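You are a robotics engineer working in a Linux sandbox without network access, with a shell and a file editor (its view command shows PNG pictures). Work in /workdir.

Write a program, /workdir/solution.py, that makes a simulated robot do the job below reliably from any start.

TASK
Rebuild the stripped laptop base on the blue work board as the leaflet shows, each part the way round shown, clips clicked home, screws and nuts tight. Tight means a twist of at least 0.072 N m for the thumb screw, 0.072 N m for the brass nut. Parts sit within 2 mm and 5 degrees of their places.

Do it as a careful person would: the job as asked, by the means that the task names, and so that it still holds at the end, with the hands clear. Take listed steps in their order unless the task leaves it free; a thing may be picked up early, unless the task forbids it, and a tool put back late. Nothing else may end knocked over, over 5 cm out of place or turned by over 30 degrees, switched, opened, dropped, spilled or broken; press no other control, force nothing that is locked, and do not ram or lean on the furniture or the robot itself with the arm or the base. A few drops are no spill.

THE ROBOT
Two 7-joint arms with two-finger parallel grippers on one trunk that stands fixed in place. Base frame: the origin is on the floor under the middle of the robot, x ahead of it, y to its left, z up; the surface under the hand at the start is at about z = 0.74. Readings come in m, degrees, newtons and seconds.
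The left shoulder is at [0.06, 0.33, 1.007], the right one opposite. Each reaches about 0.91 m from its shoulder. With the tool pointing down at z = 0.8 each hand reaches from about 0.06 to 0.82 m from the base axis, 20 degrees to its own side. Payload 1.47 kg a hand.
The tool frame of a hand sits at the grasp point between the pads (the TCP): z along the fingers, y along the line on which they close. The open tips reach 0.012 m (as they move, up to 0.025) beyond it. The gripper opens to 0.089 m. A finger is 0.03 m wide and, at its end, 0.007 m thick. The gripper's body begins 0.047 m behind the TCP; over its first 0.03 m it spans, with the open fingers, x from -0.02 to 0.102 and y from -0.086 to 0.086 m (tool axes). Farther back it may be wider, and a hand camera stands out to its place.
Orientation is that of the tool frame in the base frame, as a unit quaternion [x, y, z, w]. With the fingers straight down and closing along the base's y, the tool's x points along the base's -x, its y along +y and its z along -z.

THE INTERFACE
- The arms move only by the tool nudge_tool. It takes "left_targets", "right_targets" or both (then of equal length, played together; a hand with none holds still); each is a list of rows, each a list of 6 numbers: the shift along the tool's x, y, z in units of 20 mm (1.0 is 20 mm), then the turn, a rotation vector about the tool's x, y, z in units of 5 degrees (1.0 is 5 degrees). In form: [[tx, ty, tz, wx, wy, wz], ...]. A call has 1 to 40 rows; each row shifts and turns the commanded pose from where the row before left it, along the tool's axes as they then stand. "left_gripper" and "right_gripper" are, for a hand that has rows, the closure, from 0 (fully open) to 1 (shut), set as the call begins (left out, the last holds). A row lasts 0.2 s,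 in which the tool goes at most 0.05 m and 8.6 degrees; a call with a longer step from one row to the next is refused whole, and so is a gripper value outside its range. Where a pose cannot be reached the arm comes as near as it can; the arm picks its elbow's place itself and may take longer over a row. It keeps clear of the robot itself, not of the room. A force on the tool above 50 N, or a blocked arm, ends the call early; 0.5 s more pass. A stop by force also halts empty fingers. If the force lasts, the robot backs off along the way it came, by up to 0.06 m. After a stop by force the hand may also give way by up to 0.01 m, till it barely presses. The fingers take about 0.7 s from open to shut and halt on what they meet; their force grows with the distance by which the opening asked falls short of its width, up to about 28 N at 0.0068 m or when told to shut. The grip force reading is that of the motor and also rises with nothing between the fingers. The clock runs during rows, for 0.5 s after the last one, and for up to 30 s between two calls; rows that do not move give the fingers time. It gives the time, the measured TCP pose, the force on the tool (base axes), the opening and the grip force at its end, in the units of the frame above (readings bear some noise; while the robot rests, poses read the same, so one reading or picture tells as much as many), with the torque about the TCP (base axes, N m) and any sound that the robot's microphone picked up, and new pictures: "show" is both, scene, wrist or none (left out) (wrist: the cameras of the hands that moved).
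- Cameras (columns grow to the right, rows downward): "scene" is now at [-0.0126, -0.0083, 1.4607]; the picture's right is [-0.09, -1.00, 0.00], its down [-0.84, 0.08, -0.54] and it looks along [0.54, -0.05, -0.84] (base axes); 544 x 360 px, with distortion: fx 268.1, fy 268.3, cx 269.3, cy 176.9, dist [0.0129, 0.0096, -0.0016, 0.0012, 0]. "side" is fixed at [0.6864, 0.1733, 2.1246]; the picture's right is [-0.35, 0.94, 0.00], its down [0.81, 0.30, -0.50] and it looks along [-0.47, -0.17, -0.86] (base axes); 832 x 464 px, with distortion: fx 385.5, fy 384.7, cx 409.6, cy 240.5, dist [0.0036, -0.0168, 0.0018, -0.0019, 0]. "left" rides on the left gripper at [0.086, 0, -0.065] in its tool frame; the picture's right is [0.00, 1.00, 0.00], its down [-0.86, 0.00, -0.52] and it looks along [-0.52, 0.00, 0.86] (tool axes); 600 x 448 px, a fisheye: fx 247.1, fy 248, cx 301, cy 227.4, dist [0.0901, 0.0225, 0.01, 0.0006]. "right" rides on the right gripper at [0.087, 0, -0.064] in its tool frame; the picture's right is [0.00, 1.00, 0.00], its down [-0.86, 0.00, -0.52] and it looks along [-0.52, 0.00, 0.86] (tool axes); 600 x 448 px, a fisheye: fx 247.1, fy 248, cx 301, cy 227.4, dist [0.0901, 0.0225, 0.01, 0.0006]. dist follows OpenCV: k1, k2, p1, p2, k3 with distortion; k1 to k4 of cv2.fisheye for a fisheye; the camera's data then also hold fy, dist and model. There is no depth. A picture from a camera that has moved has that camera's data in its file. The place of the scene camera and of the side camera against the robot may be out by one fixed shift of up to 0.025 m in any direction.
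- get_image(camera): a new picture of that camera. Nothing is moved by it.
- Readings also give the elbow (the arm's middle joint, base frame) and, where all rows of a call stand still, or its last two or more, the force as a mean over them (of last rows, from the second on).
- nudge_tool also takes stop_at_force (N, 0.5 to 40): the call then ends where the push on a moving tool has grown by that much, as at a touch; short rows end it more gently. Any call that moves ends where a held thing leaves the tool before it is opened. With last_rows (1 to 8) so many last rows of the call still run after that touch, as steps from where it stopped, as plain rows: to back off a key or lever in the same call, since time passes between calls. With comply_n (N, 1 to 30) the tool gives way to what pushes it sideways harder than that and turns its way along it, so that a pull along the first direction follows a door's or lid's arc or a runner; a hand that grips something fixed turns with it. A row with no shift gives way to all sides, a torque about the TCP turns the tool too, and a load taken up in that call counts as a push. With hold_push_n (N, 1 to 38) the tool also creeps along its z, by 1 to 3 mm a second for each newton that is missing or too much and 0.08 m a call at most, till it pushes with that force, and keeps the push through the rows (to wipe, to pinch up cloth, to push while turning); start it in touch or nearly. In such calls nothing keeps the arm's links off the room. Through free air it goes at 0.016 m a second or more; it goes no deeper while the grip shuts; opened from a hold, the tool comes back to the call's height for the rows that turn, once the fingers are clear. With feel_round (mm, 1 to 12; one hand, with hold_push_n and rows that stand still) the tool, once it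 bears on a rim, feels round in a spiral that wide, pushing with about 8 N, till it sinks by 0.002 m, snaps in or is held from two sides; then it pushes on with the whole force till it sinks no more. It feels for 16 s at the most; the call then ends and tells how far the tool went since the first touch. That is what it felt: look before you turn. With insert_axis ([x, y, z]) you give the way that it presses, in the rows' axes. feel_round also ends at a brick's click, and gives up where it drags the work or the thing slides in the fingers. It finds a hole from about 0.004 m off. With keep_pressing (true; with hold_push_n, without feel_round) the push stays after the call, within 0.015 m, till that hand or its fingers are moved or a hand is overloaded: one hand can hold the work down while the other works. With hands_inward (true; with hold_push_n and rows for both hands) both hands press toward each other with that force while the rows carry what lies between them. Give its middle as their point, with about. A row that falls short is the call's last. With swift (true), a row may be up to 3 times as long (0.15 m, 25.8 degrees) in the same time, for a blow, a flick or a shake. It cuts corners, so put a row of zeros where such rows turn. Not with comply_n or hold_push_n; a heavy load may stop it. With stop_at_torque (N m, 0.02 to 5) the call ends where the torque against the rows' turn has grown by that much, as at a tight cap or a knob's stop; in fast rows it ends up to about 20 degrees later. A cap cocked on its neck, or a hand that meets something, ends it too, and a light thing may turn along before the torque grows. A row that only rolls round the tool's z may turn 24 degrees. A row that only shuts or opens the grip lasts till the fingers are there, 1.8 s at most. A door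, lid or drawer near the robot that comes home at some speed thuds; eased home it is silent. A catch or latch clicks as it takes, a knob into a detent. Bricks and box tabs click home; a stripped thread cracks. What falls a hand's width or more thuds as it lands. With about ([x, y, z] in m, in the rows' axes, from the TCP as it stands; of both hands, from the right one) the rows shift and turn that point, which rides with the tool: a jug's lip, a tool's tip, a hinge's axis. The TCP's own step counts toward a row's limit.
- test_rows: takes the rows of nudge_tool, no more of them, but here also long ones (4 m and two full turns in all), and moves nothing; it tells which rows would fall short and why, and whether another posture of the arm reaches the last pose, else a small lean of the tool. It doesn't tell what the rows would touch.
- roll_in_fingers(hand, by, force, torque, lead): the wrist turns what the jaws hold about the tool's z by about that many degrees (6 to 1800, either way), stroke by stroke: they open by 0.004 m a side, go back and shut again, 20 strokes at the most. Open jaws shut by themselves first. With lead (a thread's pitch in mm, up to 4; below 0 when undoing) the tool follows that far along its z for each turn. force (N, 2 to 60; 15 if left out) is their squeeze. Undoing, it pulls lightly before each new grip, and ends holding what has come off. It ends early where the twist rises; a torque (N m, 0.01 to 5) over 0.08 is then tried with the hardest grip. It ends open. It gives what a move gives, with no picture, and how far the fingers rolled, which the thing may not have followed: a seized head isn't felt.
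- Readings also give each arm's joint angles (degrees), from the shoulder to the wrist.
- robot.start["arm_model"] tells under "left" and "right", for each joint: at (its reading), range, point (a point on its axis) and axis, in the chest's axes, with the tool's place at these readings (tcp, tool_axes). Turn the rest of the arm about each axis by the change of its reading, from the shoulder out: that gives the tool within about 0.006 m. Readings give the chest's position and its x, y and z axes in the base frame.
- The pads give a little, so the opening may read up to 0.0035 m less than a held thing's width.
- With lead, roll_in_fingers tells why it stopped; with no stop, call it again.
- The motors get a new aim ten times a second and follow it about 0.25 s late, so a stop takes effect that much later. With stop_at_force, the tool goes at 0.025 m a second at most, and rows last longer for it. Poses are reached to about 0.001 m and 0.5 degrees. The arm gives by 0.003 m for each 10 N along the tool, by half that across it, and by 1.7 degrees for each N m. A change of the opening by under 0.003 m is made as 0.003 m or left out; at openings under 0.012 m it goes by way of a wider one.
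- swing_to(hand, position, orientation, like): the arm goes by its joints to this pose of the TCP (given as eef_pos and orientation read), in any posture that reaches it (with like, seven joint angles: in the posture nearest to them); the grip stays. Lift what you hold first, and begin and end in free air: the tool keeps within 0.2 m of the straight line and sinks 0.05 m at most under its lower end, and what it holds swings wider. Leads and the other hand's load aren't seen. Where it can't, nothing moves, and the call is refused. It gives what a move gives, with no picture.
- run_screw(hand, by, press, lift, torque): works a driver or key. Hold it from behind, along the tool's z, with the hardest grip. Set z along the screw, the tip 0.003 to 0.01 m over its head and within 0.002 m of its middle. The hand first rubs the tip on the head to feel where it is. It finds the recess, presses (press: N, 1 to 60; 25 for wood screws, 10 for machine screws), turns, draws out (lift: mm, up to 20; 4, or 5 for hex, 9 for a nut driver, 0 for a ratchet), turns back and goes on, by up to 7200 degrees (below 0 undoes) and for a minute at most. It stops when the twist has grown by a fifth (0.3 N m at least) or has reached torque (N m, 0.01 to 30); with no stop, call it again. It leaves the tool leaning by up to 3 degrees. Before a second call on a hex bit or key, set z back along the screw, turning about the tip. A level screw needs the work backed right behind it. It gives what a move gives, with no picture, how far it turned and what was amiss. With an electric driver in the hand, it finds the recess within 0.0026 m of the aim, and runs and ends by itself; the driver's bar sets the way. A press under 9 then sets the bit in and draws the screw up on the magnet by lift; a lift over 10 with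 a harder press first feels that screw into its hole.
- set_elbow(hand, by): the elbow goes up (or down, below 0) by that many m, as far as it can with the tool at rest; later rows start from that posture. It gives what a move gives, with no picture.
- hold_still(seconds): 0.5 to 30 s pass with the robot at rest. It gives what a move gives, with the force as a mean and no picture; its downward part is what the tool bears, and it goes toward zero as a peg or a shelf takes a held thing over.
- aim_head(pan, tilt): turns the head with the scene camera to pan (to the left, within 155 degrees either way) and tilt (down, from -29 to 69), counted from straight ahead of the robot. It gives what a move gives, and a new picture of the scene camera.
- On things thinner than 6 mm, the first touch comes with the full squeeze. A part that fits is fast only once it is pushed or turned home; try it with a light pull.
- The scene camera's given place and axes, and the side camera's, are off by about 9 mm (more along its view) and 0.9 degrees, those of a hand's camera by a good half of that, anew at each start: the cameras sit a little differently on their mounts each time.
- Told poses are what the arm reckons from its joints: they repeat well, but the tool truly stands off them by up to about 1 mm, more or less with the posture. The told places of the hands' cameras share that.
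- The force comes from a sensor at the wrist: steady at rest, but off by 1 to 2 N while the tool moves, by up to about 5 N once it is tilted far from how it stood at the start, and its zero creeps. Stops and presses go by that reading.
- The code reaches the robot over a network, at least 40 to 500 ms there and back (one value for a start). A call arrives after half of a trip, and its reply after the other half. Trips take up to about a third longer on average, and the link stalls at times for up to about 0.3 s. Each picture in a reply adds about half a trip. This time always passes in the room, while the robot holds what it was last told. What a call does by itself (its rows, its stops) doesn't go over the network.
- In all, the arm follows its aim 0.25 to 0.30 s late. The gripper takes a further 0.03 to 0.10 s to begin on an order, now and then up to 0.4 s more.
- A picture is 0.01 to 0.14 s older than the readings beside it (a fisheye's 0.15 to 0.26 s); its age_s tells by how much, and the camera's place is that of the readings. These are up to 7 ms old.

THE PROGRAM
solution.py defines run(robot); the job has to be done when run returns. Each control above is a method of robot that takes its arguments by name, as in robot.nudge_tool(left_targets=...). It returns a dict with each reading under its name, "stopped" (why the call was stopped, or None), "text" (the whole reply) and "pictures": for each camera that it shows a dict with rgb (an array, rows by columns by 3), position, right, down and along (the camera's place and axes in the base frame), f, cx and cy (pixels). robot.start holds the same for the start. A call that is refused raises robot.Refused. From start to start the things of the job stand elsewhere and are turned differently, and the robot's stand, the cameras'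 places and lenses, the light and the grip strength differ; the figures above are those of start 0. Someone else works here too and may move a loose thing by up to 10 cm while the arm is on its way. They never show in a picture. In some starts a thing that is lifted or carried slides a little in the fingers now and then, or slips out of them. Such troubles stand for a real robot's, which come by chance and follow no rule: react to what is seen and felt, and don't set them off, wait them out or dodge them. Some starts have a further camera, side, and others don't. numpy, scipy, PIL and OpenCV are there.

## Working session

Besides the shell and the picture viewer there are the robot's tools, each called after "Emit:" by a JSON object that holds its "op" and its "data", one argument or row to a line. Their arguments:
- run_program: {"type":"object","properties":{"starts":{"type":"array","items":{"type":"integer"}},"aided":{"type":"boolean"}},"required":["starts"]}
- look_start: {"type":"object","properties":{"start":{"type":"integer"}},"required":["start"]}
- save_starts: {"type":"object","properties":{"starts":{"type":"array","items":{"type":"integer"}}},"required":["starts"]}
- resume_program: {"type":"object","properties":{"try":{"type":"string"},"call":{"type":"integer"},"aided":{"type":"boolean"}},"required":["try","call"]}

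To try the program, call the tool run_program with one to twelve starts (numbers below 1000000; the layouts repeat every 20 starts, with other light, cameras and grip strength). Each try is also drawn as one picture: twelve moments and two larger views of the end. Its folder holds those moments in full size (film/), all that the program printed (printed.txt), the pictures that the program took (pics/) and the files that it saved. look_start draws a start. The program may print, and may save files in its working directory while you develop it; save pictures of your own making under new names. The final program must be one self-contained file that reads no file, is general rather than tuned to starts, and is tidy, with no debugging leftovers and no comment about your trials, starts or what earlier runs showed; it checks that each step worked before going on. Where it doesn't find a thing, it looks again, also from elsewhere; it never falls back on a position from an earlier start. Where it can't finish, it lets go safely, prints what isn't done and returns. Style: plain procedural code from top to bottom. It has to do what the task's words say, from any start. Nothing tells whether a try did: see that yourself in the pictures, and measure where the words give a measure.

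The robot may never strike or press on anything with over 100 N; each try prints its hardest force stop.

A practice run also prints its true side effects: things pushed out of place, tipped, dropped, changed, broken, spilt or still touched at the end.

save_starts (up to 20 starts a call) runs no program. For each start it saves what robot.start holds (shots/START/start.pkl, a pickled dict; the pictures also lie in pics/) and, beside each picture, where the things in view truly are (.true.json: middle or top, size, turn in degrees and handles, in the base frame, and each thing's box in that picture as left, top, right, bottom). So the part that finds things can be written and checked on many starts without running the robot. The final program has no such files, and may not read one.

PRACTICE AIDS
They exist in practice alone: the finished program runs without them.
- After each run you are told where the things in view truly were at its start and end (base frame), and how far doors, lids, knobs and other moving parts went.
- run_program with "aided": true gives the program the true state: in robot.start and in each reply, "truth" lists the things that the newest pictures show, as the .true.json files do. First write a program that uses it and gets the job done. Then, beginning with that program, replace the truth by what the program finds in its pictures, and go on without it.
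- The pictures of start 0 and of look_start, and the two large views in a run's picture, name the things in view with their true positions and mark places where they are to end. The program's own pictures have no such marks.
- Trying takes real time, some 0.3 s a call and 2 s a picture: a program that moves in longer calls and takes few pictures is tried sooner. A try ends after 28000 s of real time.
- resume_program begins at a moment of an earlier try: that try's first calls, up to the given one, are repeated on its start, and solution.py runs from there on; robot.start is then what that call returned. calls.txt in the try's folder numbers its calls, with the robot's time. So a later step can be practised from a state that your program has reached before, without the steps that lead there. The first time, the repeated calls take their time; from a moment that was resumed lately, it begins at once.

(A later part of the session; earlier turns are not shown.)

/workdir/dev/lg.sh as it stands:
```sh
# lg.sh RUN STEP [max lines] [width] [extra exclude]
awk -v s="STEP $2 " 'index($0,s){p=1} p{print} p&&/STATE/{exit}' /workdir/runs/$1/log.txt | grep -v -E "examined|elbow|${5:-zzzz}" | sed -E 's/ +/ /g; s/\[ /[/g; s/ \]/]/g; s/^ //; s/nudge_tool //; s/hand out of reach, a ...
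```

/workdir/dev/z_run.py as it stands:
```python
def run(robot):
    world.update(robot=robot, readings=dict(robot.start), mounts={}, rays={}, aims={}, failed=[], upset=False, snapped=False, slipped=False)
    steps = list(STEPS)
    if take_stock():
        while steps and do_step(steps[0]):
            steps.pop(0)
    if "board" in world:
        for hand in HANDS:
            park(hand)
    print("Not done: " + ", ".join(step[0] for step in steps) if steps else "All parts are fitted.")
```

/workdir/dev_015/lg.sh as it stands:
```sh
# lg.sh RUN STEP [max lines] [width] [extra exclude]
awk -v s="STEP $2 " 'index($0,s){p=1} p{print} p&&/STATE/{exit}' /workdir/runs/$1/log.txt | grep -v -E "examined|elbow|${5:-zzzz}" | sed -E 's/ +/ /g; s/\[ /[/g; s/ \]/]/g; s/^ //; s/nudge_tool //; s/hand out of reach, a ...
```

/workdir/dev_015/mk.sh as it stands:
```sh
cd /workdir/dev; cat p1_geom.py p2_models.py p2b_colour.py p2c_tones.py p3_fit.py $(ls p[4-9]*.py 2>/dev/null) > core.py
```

```bash
cd /workdir/dev && sh lg.sh 016_start135 10 90 150 "in hand|  host|slip|UNWIND"
```

```text
181 p071 496.6 STEP 10 processor
185 p073 505.2 plan right put [[0. 0. 23.83] r[127.3 127.3 0.]] 44 0.20 False False
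187 p074 509.0 plan right put [[0. -0. 23.83] r[-127.3 -127.3 -0.]] 44 0.11 False False
189 p074 514.2 down -0.16 [0.34 0.25 0.16] 44.10 [0.2 -0.1 0.3]
191 p074 517.1 shut [[-0.44 -0.25 0.15] r[0. 0.2 0.2]] 34.70 [0.2 -0.1 0.4] 18.2
195 p075 524.2 DROPPED processor [-56.96 -119.39 29.48]
195 p075 524.2 LOST processor [[533.03 -99.94 779.82] r[0.2 0.2 -0.2]] 43.30
197 p076 528.2 change [491.14 -85.34 765.03] 0.57
201 p078 536.6 plan right move [[0.15 -0. 24.] r[-180. 0. -0.]] 44.00 29.86 True False
203 p079 546.3 plan right move [[0.15 0. 24.21] r[180. -0. 0.]] 44.00 29.17 True False
205 p079 553.0 down -0.53 [0.83 0.28 0.53] 44.10 [0.3 -0.3 0.6]
206 p079 554.2 preload None [0.9 -0.2 2.1]
208 p079 557.5 pinched 34.70 [-0.19 -0.66 0.79] [-0.5 -1.1 5.5]
209 p079 558.8 shut [[0.07 -0.57 0.9] r[0.1 -0.1 0.1]] 34.70 [0. -1. 7.2] 21.1
213 p080 568.6 laid [0.54 -0.29 -0.08] [-0.2 0.1 2.1]
219 p082 579.5 plan right put [[-0. -0. 25.] r[-127.3 -127.3 -0.]] 44 2.35 True False
221 p083 586.3 plan right put [[-0. -0. 25.04] r[127.3 127.3 -0.]] 44 2.41 True False
223 p083 592.5 down -0.63 [0.04 0.3 0.63] 43.70 [0.4 0.3 0.7]
224 p083 593.7 preload None [0.7 0.5 4.]
226 p083 597.1 pinched 34.70 [0.15 0.2 0.8] [-0.3 1.1 7.4]
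227 p083 598.4 shut [[-0.27 0.18 0.8] r[0. -0.1 0.2]] 34.70 [0. 0. 2.7] 22.4
230 p084 604.4 !! stopped in row 11 (right hand): the held thing left the tool; 
230 p084 604.4 LOST processor [[527.62 -209.39 779.76] r[-0.2 0.3 -30.3]] 26.10
232 p085 607.9 change [514.87 -247.85 749.29] 0.31
236 p087 615.2 plan right move [[36.99 -6.08 0.92] r[-146.4 18. 89.8]] 45.31 36.25 False False
238 p088 621.5 plan right move [[0. 18.33 14.09] r[69.3 69.3 -69.3]] 44.00 72.05 False True
240 p089 625.5 plan right move [[34.91 -8.77 7.32] r[-151.7 27.7 73.9]] 45.87 64.96 False True
242 p090 629.6 plan right move [[18.33 -0. 14.09] r[-127.3 0. 127.3]] 44.00 70.22 False True
245 p090 638.4 down 5.62 [-1.45 0.59 -5.62] 43.70 [0. -1.7 1.1]
250 p092 646.6 plan right move [[34.87 -8.57 7.28] r[-151.9 27.2 74.]] 45.87 63.78 False True
252 p093 651.2 plan right move [[34.86 -8.55 7.28] r[-152. 27.1 74.]] 45.87 63.10 False True
254 p093 656.2 down -0.46 [0.01 0.29 0.46] 45.60 [0.3 -0.1 0.1]
256 p093 660.1 shut [[-0.2 -0.37 0.14] r[0.1 0.2 -0.2]] 37.10 [0.2 -0.1 0.1] 21.7
260 p094 668.7 laid [0.53 0.08 0.24] [-0.4 1.1 0.5]
266 p096 678.5 plan right move [[9.83 -0. 1.09] r[-127.3 0. 127.3]] 44.00 27.11 False False
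268 p097 682.9 plan right move [[9.83 -0. 1.09] r[-127.3 0. 127.3]] 44.00 27.11 False False
270 p097 688.5 down 0.35 [-0.21 0.46 -0.35] 43.70 [0.4 -0.1 0.1]
272 p097 691.4 shut [[0.11 -0.48 0.55] r[-0.2 -0.1 -0.3]] 34.70 [0.4 -0.1 0.2] 18.5
276 p098 698.8 laid [0.08 -0.12 0.54] [0.4 0. 0.]
282 p100 708.0 plan right move [[9.83 0. 1.09] r[127.3 0. -127.3]] 44.00 27.11 False False
284 p101 712.5 plan right move [[9.83 0. 1.09] r[127.3 0. -127.3]] 44.00 27.10 False False
286 p101 718.2 down -0.07 [0.19 0.65 0.07] 43.70 [0.4 -0.1 0.1]
288 p101 721.0 shut [[-0.09 -0.64 -0.07] r[0. 0. 0.1]] 34.70 [0.4 0. 0.2] 17.6
292 p102 728.4 laid [0.37 -0.22 0.16] [0.2 0. 0.3]
298 p104 737.6 plan right move [[9.83 -0. 1.09] r[-127.3 0. 127.3]] 44.00 27.11 False False
300 p105 742.2 plan right move [[9.83 -0. 1.09] r[-127.3 0. 127.3]] 44.00 27.10 False False
302 p105 748.0 down -0.10 [-0.23 -0.03 0.1] 44.10 [0.4 -0.1 0.]
304 p105 750.9 shut [[0.13 0.02 0.1] r[-0.2 -0. 0.3]] 34.70 [0.5 0.1 0.2] 17.7
308 p106 758.0 laid [0.18 0.16 -0.31] [0.5 -0.1 0.7]
314 p108 767.0 plan right move [[-0. 9.83 1.09] r[69.3 69.3 -69.3]] 44.00 27.11 False False
316 p109 771.7 plan right move [[9.83 0. 1.09] r[127.3 0. -127.3]] 44.00 27.10 False False
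318 p109 777.5 down 0.29 [-0.63 0.21 -0.29] 44.10 [0.5 0. -0.1]
320 p109 780.4 shut [[0.53 -0.21 0.39] r[-0.2 -0. 0.1]] 34.70 [0.6 -0.1 0.1] 17.9
324 p110 787.5 laid [0.21 0.26 0.2] [0.6 0. 0.]
330 p112 796.4 plan right move [[9.83 0. 1.09] r[127.3 0. -127.3]] 44.00 27.11 False False
332 p113 801.1 plan right move [[9.83 0. 1.09] r[127.3 0. -127.3]] 44.00 27.10 False False
334 p113 806.8 down 0.07 [-0.15 0.53 -0.07] 43.70 [0.5 0.2 0.1]
336 p113 809.7 shut [[0.04 -0.44 0.27] r[0.2 -0. -0.1]] 34.70 [0.4 0.2 0.1] 18.3
340 p114 817.1 laid [-0.23 -0.45 -0.28] [0.5 0.2 0.]
346 p116 826.1 plan right move [[9.83 -0. 1.09] r[-127.3 0. 127.3]] 44.00 27.11 False False
348 p117 830.8 plan right move [[9.83 0. 1.09] r[127.3 0. -127.3]] 44.00 27.10 False False
350 p117 836.6 down 0.15 [-0.36 -0.02 -0.15] 43.70 [0.4 0.2 0.]
352 p117 839.5 shut [[0.36 0.02 0.25] r[-0.2 -0. -0.2]] 34.70 [0.5 0.1 -0.1] 18.0
356 p118 843.9 TIME LIMIT
```

```bash
cd /workdir/dev; wc -l p*.py z_run.py; ls ../runs | tail -30; cat lg.sh rg.sh mk.sh build.sh; cat mkrun.py | head -80
```

```text
    96 p1_geom.py
   230 p2_models.py
    36 p2b_colour.py
    31 p2c_tones.py
   152 p3_fit.py
   203 p4_robot.py
   476 p5_look.py
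     0 p5b_fallen.py
    33 p6_calib.py
   300 p7_plan.py
   272 p8_about.py
   570 p9_handle.py
    10 z_run.py
  2409 total
014_start129
014_start132
014_start133
014_start134
014_start135
014_start136
015_start120
015_start122
015_start123
015_start124
015_start125
015_start128
015_start129
015_start132
015_start133
015_start134
015_start135
015_start136
016_start120
016_start122
016_start123
016_start124
016_start125
016_start128
016_start129
016_start132
016_start133
016_start134
016_start135
016_start136
# lg.sh RUN STEP [max lines] [width] [extra exclude]
awk -v s="STEP $2 " 'index($0,s){p=1} p{print} p&&/STATE/{exit}' /workdir/runs/$1/log.txt | grep -v -E "examined|elbow|${5:-zzzz}" | sed -E 's/ +/ /g; s/\[ /[/g; s/ \]/]/g; s/^ //; s/nudge_tool //; s/hand out of reach, approached as far as the arm can/OOR/; s/\(1 is at the shoulder\)//; s/the commanded pose is.*//; s/tool went since the first touch/went/' | head -n ${3:-40} | cut -c1-${4:-170}
# rg.sh RUN FROM TO [width] [exclude]
grep -v -E "examined|elbow|!! .* stops so far: [0-9]+, the hardest at [0-9]+ N$|${5:-zzzz}" /workdir/runs/$1/log.txt | awk -v a="$2" -v b="$3" '$1>=a && $1<=b' | sed -E 's/ +/ /g; s/\[ /[/g; s/ \]/]/g; s/^ //; s/nudge_tool //; s/hand out of reach, approached as far as the arm can/OOR/; s/the commanded pose is.*//; s/stopped in row [0-9]+ \((left|right) hand\): //; s/\.0\b//g; s/127\.[0-9]/127/g' | cut -c1-${4:-140}
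cd /workdir/dev; cat p1_geom.py p2_models.py p2b_colour.py p2c_tones.py p3_fit.py p4_robot.py p5_look.py p5b_fallen.py p6_calib.py p7_plan.py p8_about.py p9_handle.py > core.py
cd /workdir/dev; sh mk.sh; cat core.py devhead.py $1 > ../solution.py; python -c "import ast;ast.parse(open('../solution.py').read())"; python -m pyflakes ../solution.py 2>/dev/null
"""python mkrun.py 'plan dict or ALL' [states: L=path ...] -> e_run.py   (L f: fresh start with a saved stock)"""
import sys,pickle,zlib,base64
plans=sys.argv[1]; states={}; limit=int(sys.argv.pop(2))
if plans=='ALL': plans='{L: list(range(19)) for L in range(20)}'
for a in sys.argv[2:]:
    L,p=a.split('='); st=pickle.load(open('/workdir/runs/'+p,'rb'))
    st['dev']={k:st['dev'][k] for k in ('calls','pics')}
    if 'stock' in p and L.endswith('f'): st['dev']={'calls':0,'pics':0}; st['fresh']=True; [t.update(misses=0,fumbles=0,fallen=False) for t in st['things']]; st['aims']={}
    states[int(L.rstrip('f'))]=base64.b64encode(zlib.compress(pickle.dumps(st))).decode()
open('/workdir/dev/e_run.py','w').write(f"""STATES={states!r}
LIMIT={limit}
PLANS={plans}
def run(robot):
    begin(robot)
    L = list(STATES)[0] if len(PLANS) == 1 and STATES else layout(robot)
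    begin(robot, STATES.get(L)); world["layout"] = L
    try:
        if L not in STATES:
            if not take_stock(): print("NO STOCK"); return
            save_state("stock")
        elif world.pop("fresh", None):
            for hand in HANDS:
                pose = parking_pose(hand, 180 - 140 * side_of(hand), 200)
                if not swing(hand, pose): move({{hand: [pose]}})
        for i in PLANS[L]:
            if isinstance(i, str): exec(i); continue
            if isinstance(i, float): DEV["p"] = i; continue
            note("STEP", i, STEPS[i][0]); ok = do_step(STEPS[i]); save_state(i)
            if not ok: print("FAILED", i, STEPS[i][0]); note("FAILED", i)
            if not ok and i in (7, 10, 11): break
        for hand in HANDS: park(hand)
        note("END")
    except Exception:
        traceback.print_exc()
""")
```

```bash
cd /workdir/dev; cat p9_handle.py
```

```text
# ---------------------------------------------------------------- taking things

def look_at(hand, thing):
    return account_for([look(hand)], thing)[0]


def above(hand, thing, tool, back=70):
    """A pose with the camera close over a thing, or less far back, and the wrist turned as nearly as can be like the given tool's."""
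    height = max(corners_of(SHAPES[thing["name"]], thing["pose"])[:, 2].max(), level_of_board() + 15) + 42
    over = shift(*centre_of(thing)[:2], height) @ turn("z", yaw_of(tool @ DOWN)) @ DOWN
    poses = {angle: over @ turn("z", angle) @ shift(-back, 0, 0) for angle in range(-120, 121, 30)}

    def cost(angle):
        pose = poses[angle]
        return math.dist(pose[:3, 3], within_reach(hand, pose)[:3, 3]) + abs(angle) / 3 + 5 * max(abs(wrist_angle(hand, pose) - 180) - 168, 0)

    return clear_of_things(within_reach(hand, poses[min(poses, key=cost)]), FULL_GAP, 10)


def look_round(hand, thing):
    """Pictures of a small thing from all sides."""
    views, wrists = [], (35, 130, 230, 325)
    for wrist in wrists if present_wrist_angle(hand) < 180 else wrists[::-1]:
        pose = upright(hand, middle_of(thing["name"], thing["pose"]) + [0, 0, 48], wrist)
        travel(hand, clear_of_things(within_reach(hand, pose), FULL_GAP, 12), height=62)
        views.append(look_at(hand, thing))
    return views


def credible(sighting, allowance):
    """Whether a close look shows a thing well enough; among the many shapes inside the base that takes more."""
    x, y, _ = carry(inverse(world["base"]["pose"]), middle_of(sighting["name"], sighting["pose"]))
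    return sighting["rating"] + allowance > (1.6 if abs(x) < 105 and abs(y) < 150 else 0.6)


def size_up(thing, hand, tool):
    """Takes first pictures of a thing: one from above, and more if it has fallen or is in doubt. Returns them, or None if it isn't there."""
    views = []
    park(other_hand(hand))
    for back in (70, 5) if thing["fallen"] else (70,):
        travel(hand, above(hand, thing, tool, back), FULL_GAP)
        views.append(look_at(hand, thing))
    sighting = examine(thing, views)
    if thing["name"] in ("jack", "nut", "speaker") and credible(sighting, 0) and (sighting["rating"] < 3.5 or tilt_of(sighting["pose"]) > 30):
        thing.update(sighting)
        views += look_round(hand, thing)
        sighting = examine(thing, views)
    if not credible(sighting, 0):
        return None
    thing.update(sighting)
    return views


def stand_over(thing, seat, hand, views):
    """Brings a hand right over a thing, with a look at each stop. Returns the plan, or None if the thing isn't there any more."""
    name = thing["name"]
    for moves in range(4):
        plan = plan_grasp(thing, seat, [hand])
        if plan is None:
            return None
        ready = clear_of_things(plan["tool"] @ shift(0, 0, -22), plan["gap"] + 25, 4)
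        note("plan", plan["hand"], plan["purpose"], plan["held"], plan["gap"], plan["cost"], plan["grounded"], plan["crowded"])
        if moves and close(ready, tool_pose(hand), 8, 12):
            break
        travel(hand, ready, min(plan["gap"] + 25, FULL_GAP), height=62)
        if moves < 3:
            views.append(look_at(hand, thing))
            sighting = examine(thing, views)
            if not credible(sighting, 0.8) or agreement_with(name, sighting["pose"], views[-1]) < 0.25 and not thing.get("doubted"):
                return None
            thing.update(sighting)
    move({hand: [ready @ shift(0, 0, 3)]}, {hand: plan["gap"]}, stride=4, rest=1)
    return plan


def approach(thing, seat):
    """Looks closely at a thing till the better hand stands right over it, ready to take it. Returns the plan, or None."""
    hand = min(HANDS, key=lambda hand: strain(hand, upright(hand, centre_of(thing), 180)))
    plan = plan_grasp(thing, seat, HANDS)
    for doubted in (False, True):
        hand, tool = (plan["hand"], plan["tool"]) if plan else (hand, upright(hand, centre_of(thing), 180))
        views = size_up(thing, hand, tool)
        if views is None:
            return None
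        plan = plan_grasp(thing, seat, HANDS)
        mine = plan if plan is None or plan["hand"] == hand else plan_grasp(thing, seat, [hand])
        if plan and (doubted or mine["cost"] < plan["cost"] + 10):
            thing["doubted"] = doubted
            if ready := stand_over(thing, seat, hand, views):
                return ready
        note("AGAIN")
        thing["fallen"] = True
    return None


def holds(plan):
    return max(plan["width"] - 3, 0.8) < gap_of(plan["hand"]) < plan["width"] + 2 and not world["slipped"]


def seen_in_hand(thing, grip, view):
    """The pose in the tool's frame at which a view shows a held thing, and how well it agrees."""
    view = {**view, "blockers": view["blockers"][:1]}
    pose, agreement = fit(SHAPES[thing["name"]], view["tool"] @ grip, [view], [2, 0.5, 1.5, 1, 3, 1], (6, 3, 2, 1.5), view["tool"])
    return inverse(view["tool"]) @ pose, agreement


def surface_of(thing, grip, view):
    """Points on a held thing, in its own frame, and the tones that a view shows there."""
    pose = view["tool"] @ grip
    rows, columns, _, distances = covered(SHAPES[thing["name"]], pose, view, 2, view["blockers"][:1])
    points = carry(view["pose"], world["rays"][view["camera"]][rows, columns] * distances[:, None])
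    return carry(inverse(pose), points), view["tones"][rows, columns]


def unlikeness(surface, grip, view):
    """How little a view shows a held thing's surface where a grip puts it: from 0, just alike, to 1, unrelated."""
    points = carry(view["tool"] @ grip, surface[0])
    seen = in_sight(view, points)
    if seen.sum() < 0.3 * len(seen) + 5:
        return 1.0
    now, before = sample(view["tones"], project(view, points[seen])[None])[0], surface[1][seen]
    return 1 - float(unit((now - now.mean(0)).ravel()) @ unit((before - before.mean(0)).ravel()))


def lower_round(thing, plan):
    """Lowers the open fingers round a thing. Tells whether they got there.

    Beside a thing that is thin or low they feel for the ground, and beside the heat sink's pipe for its plate."""
    beyond = 4 if thing["name"] == "heat sink" else 2.5 * plan["grounded"]
    short = advance(plan["hand"], plan["tool"] @ shift(0, 0, beyond), 4, 4) - beyond
    note("down", short, (inverse(plan["tool"]) @ tool_pose(plan["hand"]))[:3, 3], gap_of(plan["hand"]), reading(plan["hand"], "force"))
    arrived = short < max(beyond - 0.5, 2)
    if arrived and beyond and short > 0.7 - beyond:
        plan["tool"] = plan["tool"] @ shift(0, 0, -short)
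    return arrived


def shut(thing, plan):
    """Shuts the fingers on a thing; on the ground they press down meanwhile, so that they don't ride up over its edge."""
    hand, start, presses = plan["hand"], aim_of(plan["hand"]), plan["grounded"] and thing["name"] in LIGHTLY_HELD
    world["slipped"] = False
    if presses:
        move({hand: [pushed(hand, start, DEV.get("preload", 1.5))]})
        note("preload", DEV.get("preload"), reading(hand, "force"))
    for squeeze in DEV.get("squeezes", (2, 8)) if thing["name"] in LIGHTLY_HELD else (8,):
        set_gap(hand, max(plan["width"] - squeeze, 0))
    if presses:
        note("pinched", gap_of(hand), (tool_pose(hand) - start)[:3, 3], reading(hand, "force"))
        move({hand: [start]})


def take(thing, plan):
    """Takes hold of a thing, and notes how it sits in the hand. Tells whether it holds."""
    hand = plan["hand"]
    if lower_round(thing, plan):
        shut(thing, plan)
        error = inverse(tool_pose(hand)) @ plan["tool"]
        note("shut", error, gap_of(hand), reading(hand, "force"), reading(hand, "grasp_force"))
        if holds(plan):
            view = look(hand)
            plan["grip"] = shift(error[0, 3], 0, error[2, 3]) @ turn("y", rotation_of(error)[1]) @ inverse(plan["held"])
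            plan["seen"] = seen_in_hand(thing, plan["grip"], view)[0]
            plan["surface"] = surface_of(thing, plan["seen"], view)
            note("in hand", (plan["seen"] - plan["grip"])[:3, 3], rotation_of(plan["seen"] @ inverse(plan["grip"])))
            thing.update(pose=plan["pose"], guessed=False, fumbles=0)
            world["snapped"] = False
            return True
        set_gap(hand, plan["gap"])
    world["failed"].append((plan["tool"], plan["gap"]))
    thing.update(misses=thing["misses"] + (0.3 if thing["rating"] > 3 else 1), fumbles=thing["fumbles"] + 1, fallen=True)
    world["upset"] = True
    withdraw(hand, 30)
    return False


def drag(thing, hand):
    """Drags a thing that the fingers can't get round a little way, under their tips."""
    tool, way = plan_drag(thing, hand)
    travel(hand, clear_of_things(tool @ shift(0, 0, -8), 0, 2), 0, height=62)
    if move({hand: [tool @ shift(0, 0, 6)]}, stride=2, stop_at_force=3)["stopped"]:
        start = pushed(hand, aim_of(hand), 1.5)
        move({hand: [start]})
        note("drag", (start - tool)[2, 3], way, reading(hand, "force"))
        move({hand: [shift(*way) @ start]}, stride=2, hold_push_n=5, stop_at_force=14)
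        note("dragged", (aim_of(hand) - start)[:3, 3], reading(hand, "force"))
        thing["pose"] = shift(*(aim_of(hand) - start)[:3, 3] / 2) @ thing["pose"]
    thing.update(fumbles=0, fallen=True)
    world["failed"] = [(tool, 0)]
    withdraw(hand, 30)


def still_held(thing, plan):
    """Notes where a held thing now is, or where it was lost. Tells whether it is still in the hand."""
    thing["pose"] = tool_pose(plan["hand"]) @ plan["grip"]
    if not holds(plan):
        note("LOST", thing["name"], thing["pose"], gap_of(plan["hand"]))
        thing["lost"] = world["upset"] = True
    return holds(plan)


def bring(thing, plan, pose):
    """Carries a held thing to a pose of the tool or just above it, or lets it go if it is fast. Tells whether it is still held."""
    hand = plan["hand"]
    if move({hand: [aim_of(hand) @ shift(0, 0, -12)]}, stride=4, stop_at_force=12)["stopped"] and holds(plan):
        note("FAST", reading(hand, "force"))
        thing.update(misses=thing["misses"] + 1, fast=True)
        release(plan)
        return False
    if still_held(thing, plan):
        travel(hand, pose, load=(thing, plan))
    return still_held(thing, plan)


def release(plan):
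    set_gap(plan["hand"], min(plan["width"] + 4.5, FULL_GAP))
    withdraw(plan["hand"], 24, 2)


def lay_down(thing, plan, seat):
    """Lays a held thing on a free part of the board."""
    name, hand = thing["name"], plan["hand"]
    place = free_place(thing, hand, seat)
    lying = laid_flat(name, upright(hand, place, 100 if present_wrist_angle(hand) < 180 else 260) @ plan["grip"])
    lying = shift(*(place - middle_of(name, lying))[:2], place[2] - corners_of(SHAPES[name], lying)[:, 2].min()) @ lying
    pose = lying @ inverse(plan["grip"])
    if bring(thing, plan, shift(0, 0, 14) @ pose):
        height = corners_of(SHAPES[name], thing["pose"])[:, 2].min() - place[2]
        move({hand: [shift(0, 0, -height - 0.5) @ aim_of(hand)]}, stride=3, stop_at_force=4)
        note("laid", (tool_pose(hand) - pose)[:3, 3], reading(hand, "force"))
        if still_held(thing, plan):
            thing["fallen"] = True
            release(plan)


def hand_over(thing, plan, seat):
    """Turns a held thing's top toward the other hand, which takes it from there. Returns that hand's plan, or None."""
    name, giver, taker = thing["name"], plan["hand"], other_hand(plan["hand"])
    inverted = plan["grip"][2, 2] > 0.5
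    beside = min((on_board(-30, y, 72) for y in (235, -235)), key=lambda point: abs(point[1]))
    place, yaw, lean, across = ([430, 0, level_of_board() + 190], 90, 90, [1, 0, 0]) if inverted else (beside, -90, -35, [0, 0, -1])
    if not bring(thing, plan, shift(*place) @ turn("z", yaw * side_of(giver)) @ DOWN @ turn("y", lean)):
        return None
    held = frame([0, 0, 0], [0, 0, -1], plan["grip"][:3, :3].T @ across)
    corners = corners_of(SHAPES[name], inverse(held))
    top = corners[corners[:, 2] < corners[:, 2].min() + TAKEN]
    width, views, (x, y, _) = np.ptp(top[:, 1]), [], (top.min(0) + top.max(0)) / 2
    if np.ptp(corners[:, 2]) < OFFERED:
        x = 2 * x - (inverse(held) @ plan["held"])[0, 3]
    held = held @ shift(x, y, top[:, 2].min() + TAKEN - tip_length(width - 1))
    posture = [15, 14, 0, 140, 98, 85, -154] if inverted else [40, 35, -25, 105, 85, 60, -130]
    swing(taker, thing["pose"] @ held @ shift(-45, 0, -90), posture)
    for x, z in ((-45, -30), (0, -22)):
        travel(taker, thing["pose"] @ held @ shift(x, 0, z), min(width + 33, FULL_GAP))
        views.append(look(taker))
        thing["pose"], agreement = fit(SHAPES[name], thing["pose"], views, [3, 3, 3, 1, 1, 0.01], (9, 5, 3, 1.5), thing["pose"],
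                                       [(fingers(gap_of(giver), 0.6), tool_pose(giver))])
        note("offered", (inverse(tool_pose(giver)) @ thing["pose"] - plan["grip"])[:3, 3], agreement, inverse(thing["pose"] @ held) @ tool_pose(taker))
    direct = name in THREADED and best_turn(name, taker, seat, held, 315)[0] < 25
    taking = {"hand": taker, "pose": thing["pose"], "held": held, "tool": thing["pose"] @ held, "width": width, "gap": width + 8,
              "grounded": False, "purpose": "put" if direct else "move"}
    move({taker: [taking["tool"] @ shift(0, 0, -15)]}, {taker: taking["gap"]}, stride=4, rest=1)
    if agreement > 0.25 and holds(plan) and not (name == "screw" and shows_other_end(thing["pose"], views)) and take(thing, taking):
        set_gap(giver, min(plan["width"] + 10, FULL_GAP))
        aside = shift(*-10 * thing["pose"][:3, 2]) @ aim_of(giver)
        move({giver: [aside, aside @ shift(0, 0, -50)]}, stride=15)
        park(giver)
        unwind(taker)
        thing["upended"] = False
        return taking
    park(taker)
    lay_down(thing, plan, seat)
    return None


# ---------------------------------------------------------------- fitting parts

def refit_host(step, views, extra=()):
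    """Fits the base or the mainboard to views from near a seat, and lets all that is fitted follow."""
    host = host_of(step)
    blockers = [(SHAPES[t["name"]], t["pose"]) for t in built() if t is not host and t is not world["base"]]
    pose, agreement = fit(SHAPES[host["name"]], host["pose"], views, [2, 2, 0.6, 0.15, 0.15, 0.6], (6, 3, 2, 1.5), blockers=blockers + list(extra))
    note("host", host["name"], (pose @ shift(*step[2]))[:3, 3] - seat_of(step)[:3, 3], rotation_of(inverse(host["pose"]) @ pose), agreement)
    if agreement > 0.3:
        change = pose @ inverse(host["pose"])
        for thing in built():
            thing["pose"] = change @ thing["pose"]


def follow_slip(thing, plan, view, afresh):
    """Corrects the grip for any slide since the thing was taken; afresh, it goes by this view alone."""
    unmoved = unlikeness(plan["surface"], plan["seen"], view)
    if unmoved > 0.08:
        slides = [seen_in_hand(thing, shift(x, 0, z) @ plan["seen"], view)[0] for x, z in ((0, 0), (0, 3), (0, 6), (0, 9), (5, 0), (-5, 0))]
        seen = min(slides, key=lambda slide: unlikeness(plan["surface"], slide, view))
        note("slip", unmoved, unlikeness(plan["surface"], seen, view), (seen - plan["seen"])[:3, 3], rotation_of(seen @ inverse(plan["seen"])))
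        if unlikeness(plan["surface"], seen, view) < 0.6 * unmoved:
            plan.update(grip=seen @ inverse(plan["seen"]) @ plan["grip"], seen=seen)
    if afresh:
        seen, agreement = seen_in_hand(thing, plan["seen"], view)
        note("afresh", (seen - plan["grip"])[:3, 3], rotation_of(seen @ inverse(plan["grip"])), agreement)
        if agreement > 0.3:
            plan["grip"] = seen


def start_thread(hand):
    """Turns a screw or nut that stands on its thread by most of a turn. Tells whether it then holds against a light pull."""
    start = aim_of(hand)
    down = pushed(hand, start, 2.5)
    play({hand: [start] + [down @ turn("z", angle) for angle in np.arange(0, present_wrist_angle(hand) - 40, 15)]}, stop_at_torque=0.15)
    note("turned", inverse(start) @ tool_pose(hand), reading(hand, "force"), reading(hand, "moment"))
    end = shift(*(start - down)[:3, 3]) @ aim_of(hand)
    move({hand: [end @ shift(0, 0, -2.5)]}, stride=2.5, rest=2)
    pull = -reading(hand, "force")[2]
    note("pulled", inverse(start) @ tool_pose(hand), reading(hand, "force"))
    move({hand: [end]})
    return pull > 1.2


def put(thing, step, plan):
    """Brings a held part on to its seat and lets it go there. Tells whether it did."""
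    name, hand = thing["name"], plan["hand"]
    entry, force, landing = ENTRIES[name]
    wrist = 315 if name in THREADED else present_wrist_angle(hand)
    turned = turn("z", best_turn(name, hand, seat_of(step), inverse(plan["grip"]), wrist)[1])

    def goal(height):
        return shift(0, 0, height) @ seat_of(step) @ turned @ inverse(plan["grip"])

    def offset():
        return inverse(seat_of(step) @ turned) @ tool_pose(hand) @ plan["grip"]

    for attempt in range(2):
        if not bring(thing, plan, within_reach(hand, goal(entry + 9) @ shift(-50, 0, 0))):
            return False
        views = [look(hand)]
        move({hand: skimming(goal(entry + 7), thing, plan) + [goal(entry + 7)]}, stride=25, rest=2)
        if not still_held(thing, plan):
            return False
        views.append(look(hand))
        follow_slip(thing, plan, views[-1], attempt > 0 or name == "mainboard")
        for view in views:
            view["blockers"].append((SHAPES[name], view["tool"] @ plan["grip"]))
        refit_host(step, views)
        move({hand: [goal(entry + 3), goal(-4)]}, stride=1.5, stop_at_force=force)
        note("touch", offset(), reading(hand, "force"), reading(hand, "moment"), gap_of(hand))
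        if offset()[2, 3] > landing and holds(plan) and name not in LIGHTLY_HELD:
            stay(hand, 3, hold_push_n=force + 1, feel_round=2.5)
            note("felt", offset(), reading(hand, "force"))
            stay(hand, 3, hold_push_n=1)
            note("eased", offset(), reading(hand, "force"))
        landed = offset()[2, 3] <= landing or world["snapped"]
        thing["fast"] = name in THREADED and landed and holds(plan) and start_thread(hand)
        if not holds(plan) or landed and (name != "nut" or thing["fast"]):
            release(plan)
            thing["pose"] = seat_of(step) @ turned
            return True
    thing["upended"] = name == "nut" and landed
    lay_down(thing, plan, seat_of(step))
    return False


def seated(thing, step, height=None):
    """Whether a part lies in its seat, or so near that pressing or screwing brings it home."""
    name, error = thing["name"], inverse(seat_of(step)) @ thing["pose"]
    twist = 0 if name in ROUND else wrap(yaw_of(error), 180 if name in TURNS else 360)
    height = height or (4.5 if name in THREADED else 3.5 if name in PRESSES else 2)
    return (math.hypot(*error[:2, 3]) <= (2 if name in CLIPPED else 1.6) and -3 < error[2, 3] <= height
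            and abs(twist) <= 3.5 and tilt_of(error) <= 7)


def inspect(thing, step, hand):
    """Looks from two sides at a part under the hand, and notes its pose. Tells whether the pictures show it clearly."""
    name, views = thing["name"], [look_at(hand, thing)]
    travel(hand, above(hand, thing, upright(hand, thing["pose"][:3, 3], easy_wrist(hand))), FULL_GAP, height=62)
    views.append(look_at(hand, thing))
    refit_host(step, views, [(SHAPES[name], thing["pose"])])
    sighting = rated(name, thing["pose"], views, [2, 2, 2, 2, 2, 3], (8, 4, 2, 1.5))
    note("CHECK", name, inverse(seat_of(step)) @ sighting["pose"], sighting["agreement"], sighting["rating"], true_place(name, sighting["pose"]))
    if sighting["agreement"] < 0.3 or sighting["rating"] < 1 or reversed_in(name, sighting["pose"], views):
        return False
    thing["pose"] = sighting["pose"]
    return True


def over_seat(step, hand, bearing, gap, height):
    """The pose with the fingertips at a height over a seat and closing along a bearing, the easier way round."""
    poses = [seat_of(step) @ shift(0, 0, height + tip_length(gap)) @ turn("z", bearing + 90 + flip) @ DOWN for flip in (0, 180)]
    return min(poses, key=lambda pose: effort(hand, pose))


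def press(step, hand, stages):
    """Presses a part down with the fingertips, harder at each stage of force and stride, till it snaps in."""
    bearing, gap, top = PRESSES[step[0]]
    pose = over_seat(step, hand, bearing, gap, top)
    start = pushed(hand, pose, -4)
    travel(hand, start @ shift(0, 0, -6), gap, 3, 62)
    for force, stride in stages:
        if not world["snapped"]:
            move({hand: [start, pushed(hand, pose, 36)]}, stride=stride, stop_at_force=force)
            note("pressed", force, (tool_pose(hand) - pose)[:3, 3], reading(hand, "force"))
    withdraw(hand, 24, 2)


def run_down(hand, point, strokes):
    """Turns a screw or nut between the fingertips by long strokes of the wrist, till it resists. Returns how far."""
    turned = 0
    for _ in range(strokes):
        roll(hand, point, 310, 19)
        reply = roll(hand, point, 50, 10, stop_at_torque=0.1)
        note("stroke", present_wrist_angle(hand), tool_pose(hand)[:3, 3] - point, gap_of(hand), reading(hand, "force"), reading(hand, "moment"))
        turned += 310 - present_wrist_angle(hand)
        if reply["stopped"] or gap_of(hand) < 10.6:
            break
    return turned


def set_round_head(hand, point, wrist, gap, offset=0):
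    """Lowers the open fingertips round a screw or nut till they nearly touch what stands beside it. Returns the point reached."""
    travel(hand, upright(hand, point + [0, 0, 18], wrist) @ shift(offset, 0, 0), gap, 3, 62)
    touched = move({hand: [upright(hand, point - [0, 0, 2], wrist) @ shift(offset, 0, 0)]}, stride=2, stop_at_force=3)["stopped"]
    note("set", touched, tool_pose(hand)[2, 3] - point[2], reading(hand, "force"), reading(hand, "joint angles"))
    return np.r_[point[:2], max(tool_pose(hand)[2, 3] + 0.8, point[2] + 0.2) if touched else point[2] + 1]


def free_sweep(hand, point):
    """The offset and the wrist angles of the longest stroke round a point that the edges of the fingertips have room for."""
    wrists, sweeps = np.arange(40, 321, 3), []
    for offset in (9, -9):
        tips = np.array([carry(upright(hand, point, wrist) @ shift(offset, 0, 0), finger_points(10, 16.5, 0)) for wrist in wrists])
        free = (highest_near(tips, built(), 1) < tips[..., 2] + 0.8).all(1)
        sweeps += [(offset, part) for part in np.split(np.where(free, wrists, 0), np.flatnonzero(np.diff(free)) + 1) if part[0]]
    return max(sweeps, key=lambda sweep: len(sweep[1]), default=(9, wrists[:1]))


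def tighten_by_edges(step, hand):
    """Tightens a screw that has a tall neighbour, by short strokes with the edges of the fingertips. Tells whether it is tight."""
    point, stops = seat_of(step)[:3, 3] + [0, 0, 5 + tip_length(12)], 0
    offset, wrists = free_sweep(hand, point)
    wrists = wrists[:32]
    note("sweep", offset, wrists[0], wrists[-1])
    point = set_round_head(hand, point, np.median(wrists), 16.5, offset)
    for torque in [0.12] * 22 + [0.09] * 12:
        roll(hand, point, wrists[-1], 16.5, offset)
        world["aims"].pop(hand)
        note("back", present_wrist_angle(hand), reading(hand, "force"), reading(hand, "moment"))
        stopped = "torque grew" in roll(hand, point, wrists[0], 4, offset, stop_at_torque=torque)["text"]
        note("edge", wrists[-1] - present_wrist_angle(hand), (tool_pose(hand) @ shift(-offset, 0, 0))[:3, 3] - point, gap_of(hand), reading(hand, "force"), reading(hand, "moment"))
        stops = stops + 1 if stopped and (not stops or wrists[-1] - present_wrist_angle(hand) < 40) else 0
        if stops == 3 or gap_of(hand) < 10.6:
            break
    return stops == 3


def tighten_by_rolling(hand, point):
    """Turns a screw or nut till it is tight, and tries that once more from another side. Tells whether it is.

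    If it resists too soon, the fingertips may have caught on something beside it, and they go a little higher."""
    turned, stops, doubts = 0, 0, 2
    for wrist in (200, 150) * 3:
        if not stops:
            turned += run_down(hand, point, 8 if turned < 700 else 2)
        roll(hand, point, wrist, 19)
        text = ask("roll_in_fingers", hand=hand, by=120, force=25, torque=0.12, lead=0.05)["text"]
        note("rolled", turned, tool_pose(hand)[:3, 3] - point, gap_of(hand), reading(hand, "force"), reading(hand, "joint angles"))
        rolled = re.search(r"fingers rolled: (-?[\d.]+)", text)
        stops = (2 if stops and float(rolled[1]) < 30 else 1) if rolled and "twist" in text else 0
        if stops and turned < 700 and doubts:
            point, stops, doubts = point + [0, 0, 0.4], 0, doubts - 1
        if stops == 2 or "nothing" in text:
            break
    return stops == 2


def tighten(step, hand):
    """Screws home a screw or nut that stands on its thread. Tells whether it is tight."""
    seat = seat_of(step)
    swept = carry(seat, [(*point, 0) for radius in (12, 18, 24) for point in arc(0, 0, radius, 0, 355, 72)])
    height = max(heights_under(swept, built()).max() - seat[2, 3], 4)
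    point = set_round_head(hand, seat[:3, 3] + [0, 0, height + tip_length(12)], easy_wrist(hand), 19)
    if height > 6.6 or DEV.get("edge"):
        run_down(hand, point, DEV.get("edge", 3))
        let_go_of_head(hand)
        tight = tighten_by_edges(step, hand)
    else:
        tight = tighten_by_rolling(hand, point)
    let_go_of_head(hand)
    measure_by_rolling(hand, point, height)
    return tight


def let_go_of_head(hand):
    set_gap(hand, 16.5)
    withdraw(hand, 20)


def secure(thing, step, hand):
    """Looks whether a part is in its seat, and presses or screws it home. Tells whether it is home."""
    name, fast = thing["name"], thing.pop("fast", False)
    if not (fast and name in THREADED or inspect(thing, step, hand) and seated(thing, step)):
        return False
    if name in THREADED:
        return tighten(step, hand) or tighten(step, hand)
    if name in CLIPPED:
        if not world["snapped"]:
            press(step, hand, ((26, 3), (38, 2), (40, 4)))
        thing["loose_in_seat"] = not (world["snapped"] or fast and seated(thing, step, 1))
    elif name in PRESSES and not seated(thing, step, 1):
        press(step, hand, ((8, 2),))
        thing["loose_in_seat"] = not (inspect(thing, step, hand) and seated(thing, step, 1.6))
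    return not thing.get("loose_in_seat")


def in_seat(thing, step):
    """Whether a part that is found at its seat needs no more than pressing or screwing home."""
    loose = thing.pop("loose_in_seat", False)
    thing["fast"] = thing.get("fast") and math.dist(thing["pose"][:2, 3], seat_of(step)[:2, 3]) < 5
    return thing["fast"] or seated(thing, step) and not loose


def next_part(step, leads):
    """The loose part for a step: the nearest to its seat, unless that has often been missed. None if there is none.

    While fewer parts of the kind are known than are needed, it takes up one of the leads."""
    def loose():
        return [thing for thing in world["things"] if thing["name"] == step[0] and not thing.get("fitted")]

    needed = sum(later[0] == step[0] for later in STEPS[STEPS.index(step):])
    if sum(thing["misses"] < 3 for thing in loose()) < needed:
        world["things"] += [{**lead, "guessed": True, "fallen": True} for lead in itertools.islice(leads, 1)]
    return min(loose(), key=lambda thing: math.dist(thing["pose"][:2, 3], seat_of(step)[:2, 3]) + 1000 * (thing["misses"] // 3), default=None)


def move_part(thing, step, plan):
    """Takes a part, and puts it on its seat or where it is better had. Returns the hand that seated it, or None."""
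    if thing["name"] in DRAGGED and thing["rating"] > 2.5 and thing["fumbles"] >= 2 - plan["crowded"]:
        drag(thing, plan["hand"])
        return None
    if not take(thing, plan):
        return None
    if plan["purpose"] == "hand over":
        plan = hand_over(thing, plan, seat_of(step))
    if plan and plan["purpose"] == "move":
        lay_down(thing, plan, seat_of(step))
    elif plan and put(thing, step, plan):
        return plan["hand"]
    return None


def do_step(step):
    """Finds a part and fits it, beginning anew from wherever it lies if something goes wrong. Tells whether it did."""
    name, before = step[0], overview(min(HANDS, key=lambda hand: math.dist(tool_pose(hand)[:3, 3], on_board(0, 0, 0))))
    leads = look_for(name, seat_of(step)[:3, 3], before)
    world.update(snapped=False, upset=False, failed=[])
    for _ in range(30):
        thing = next_part(step, leads)
        if thing is None:
            return False
        plan = approach(thing, seat_of(step))
        hand = plan and (plan["hand"] if in_seat(thing, step) else move_part(thing, step, plan))
        if hand and secure(thing, step, hand):
            thing["fitted"] = True
            return True
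        if plan is None or thing.get("lost"):
            world["things"] = all_but(thing)
            if not thing.get("guessed"):
                leads = look_for(name, centre_of(thing), before)
        thing["fallen"] = True
    return False
```

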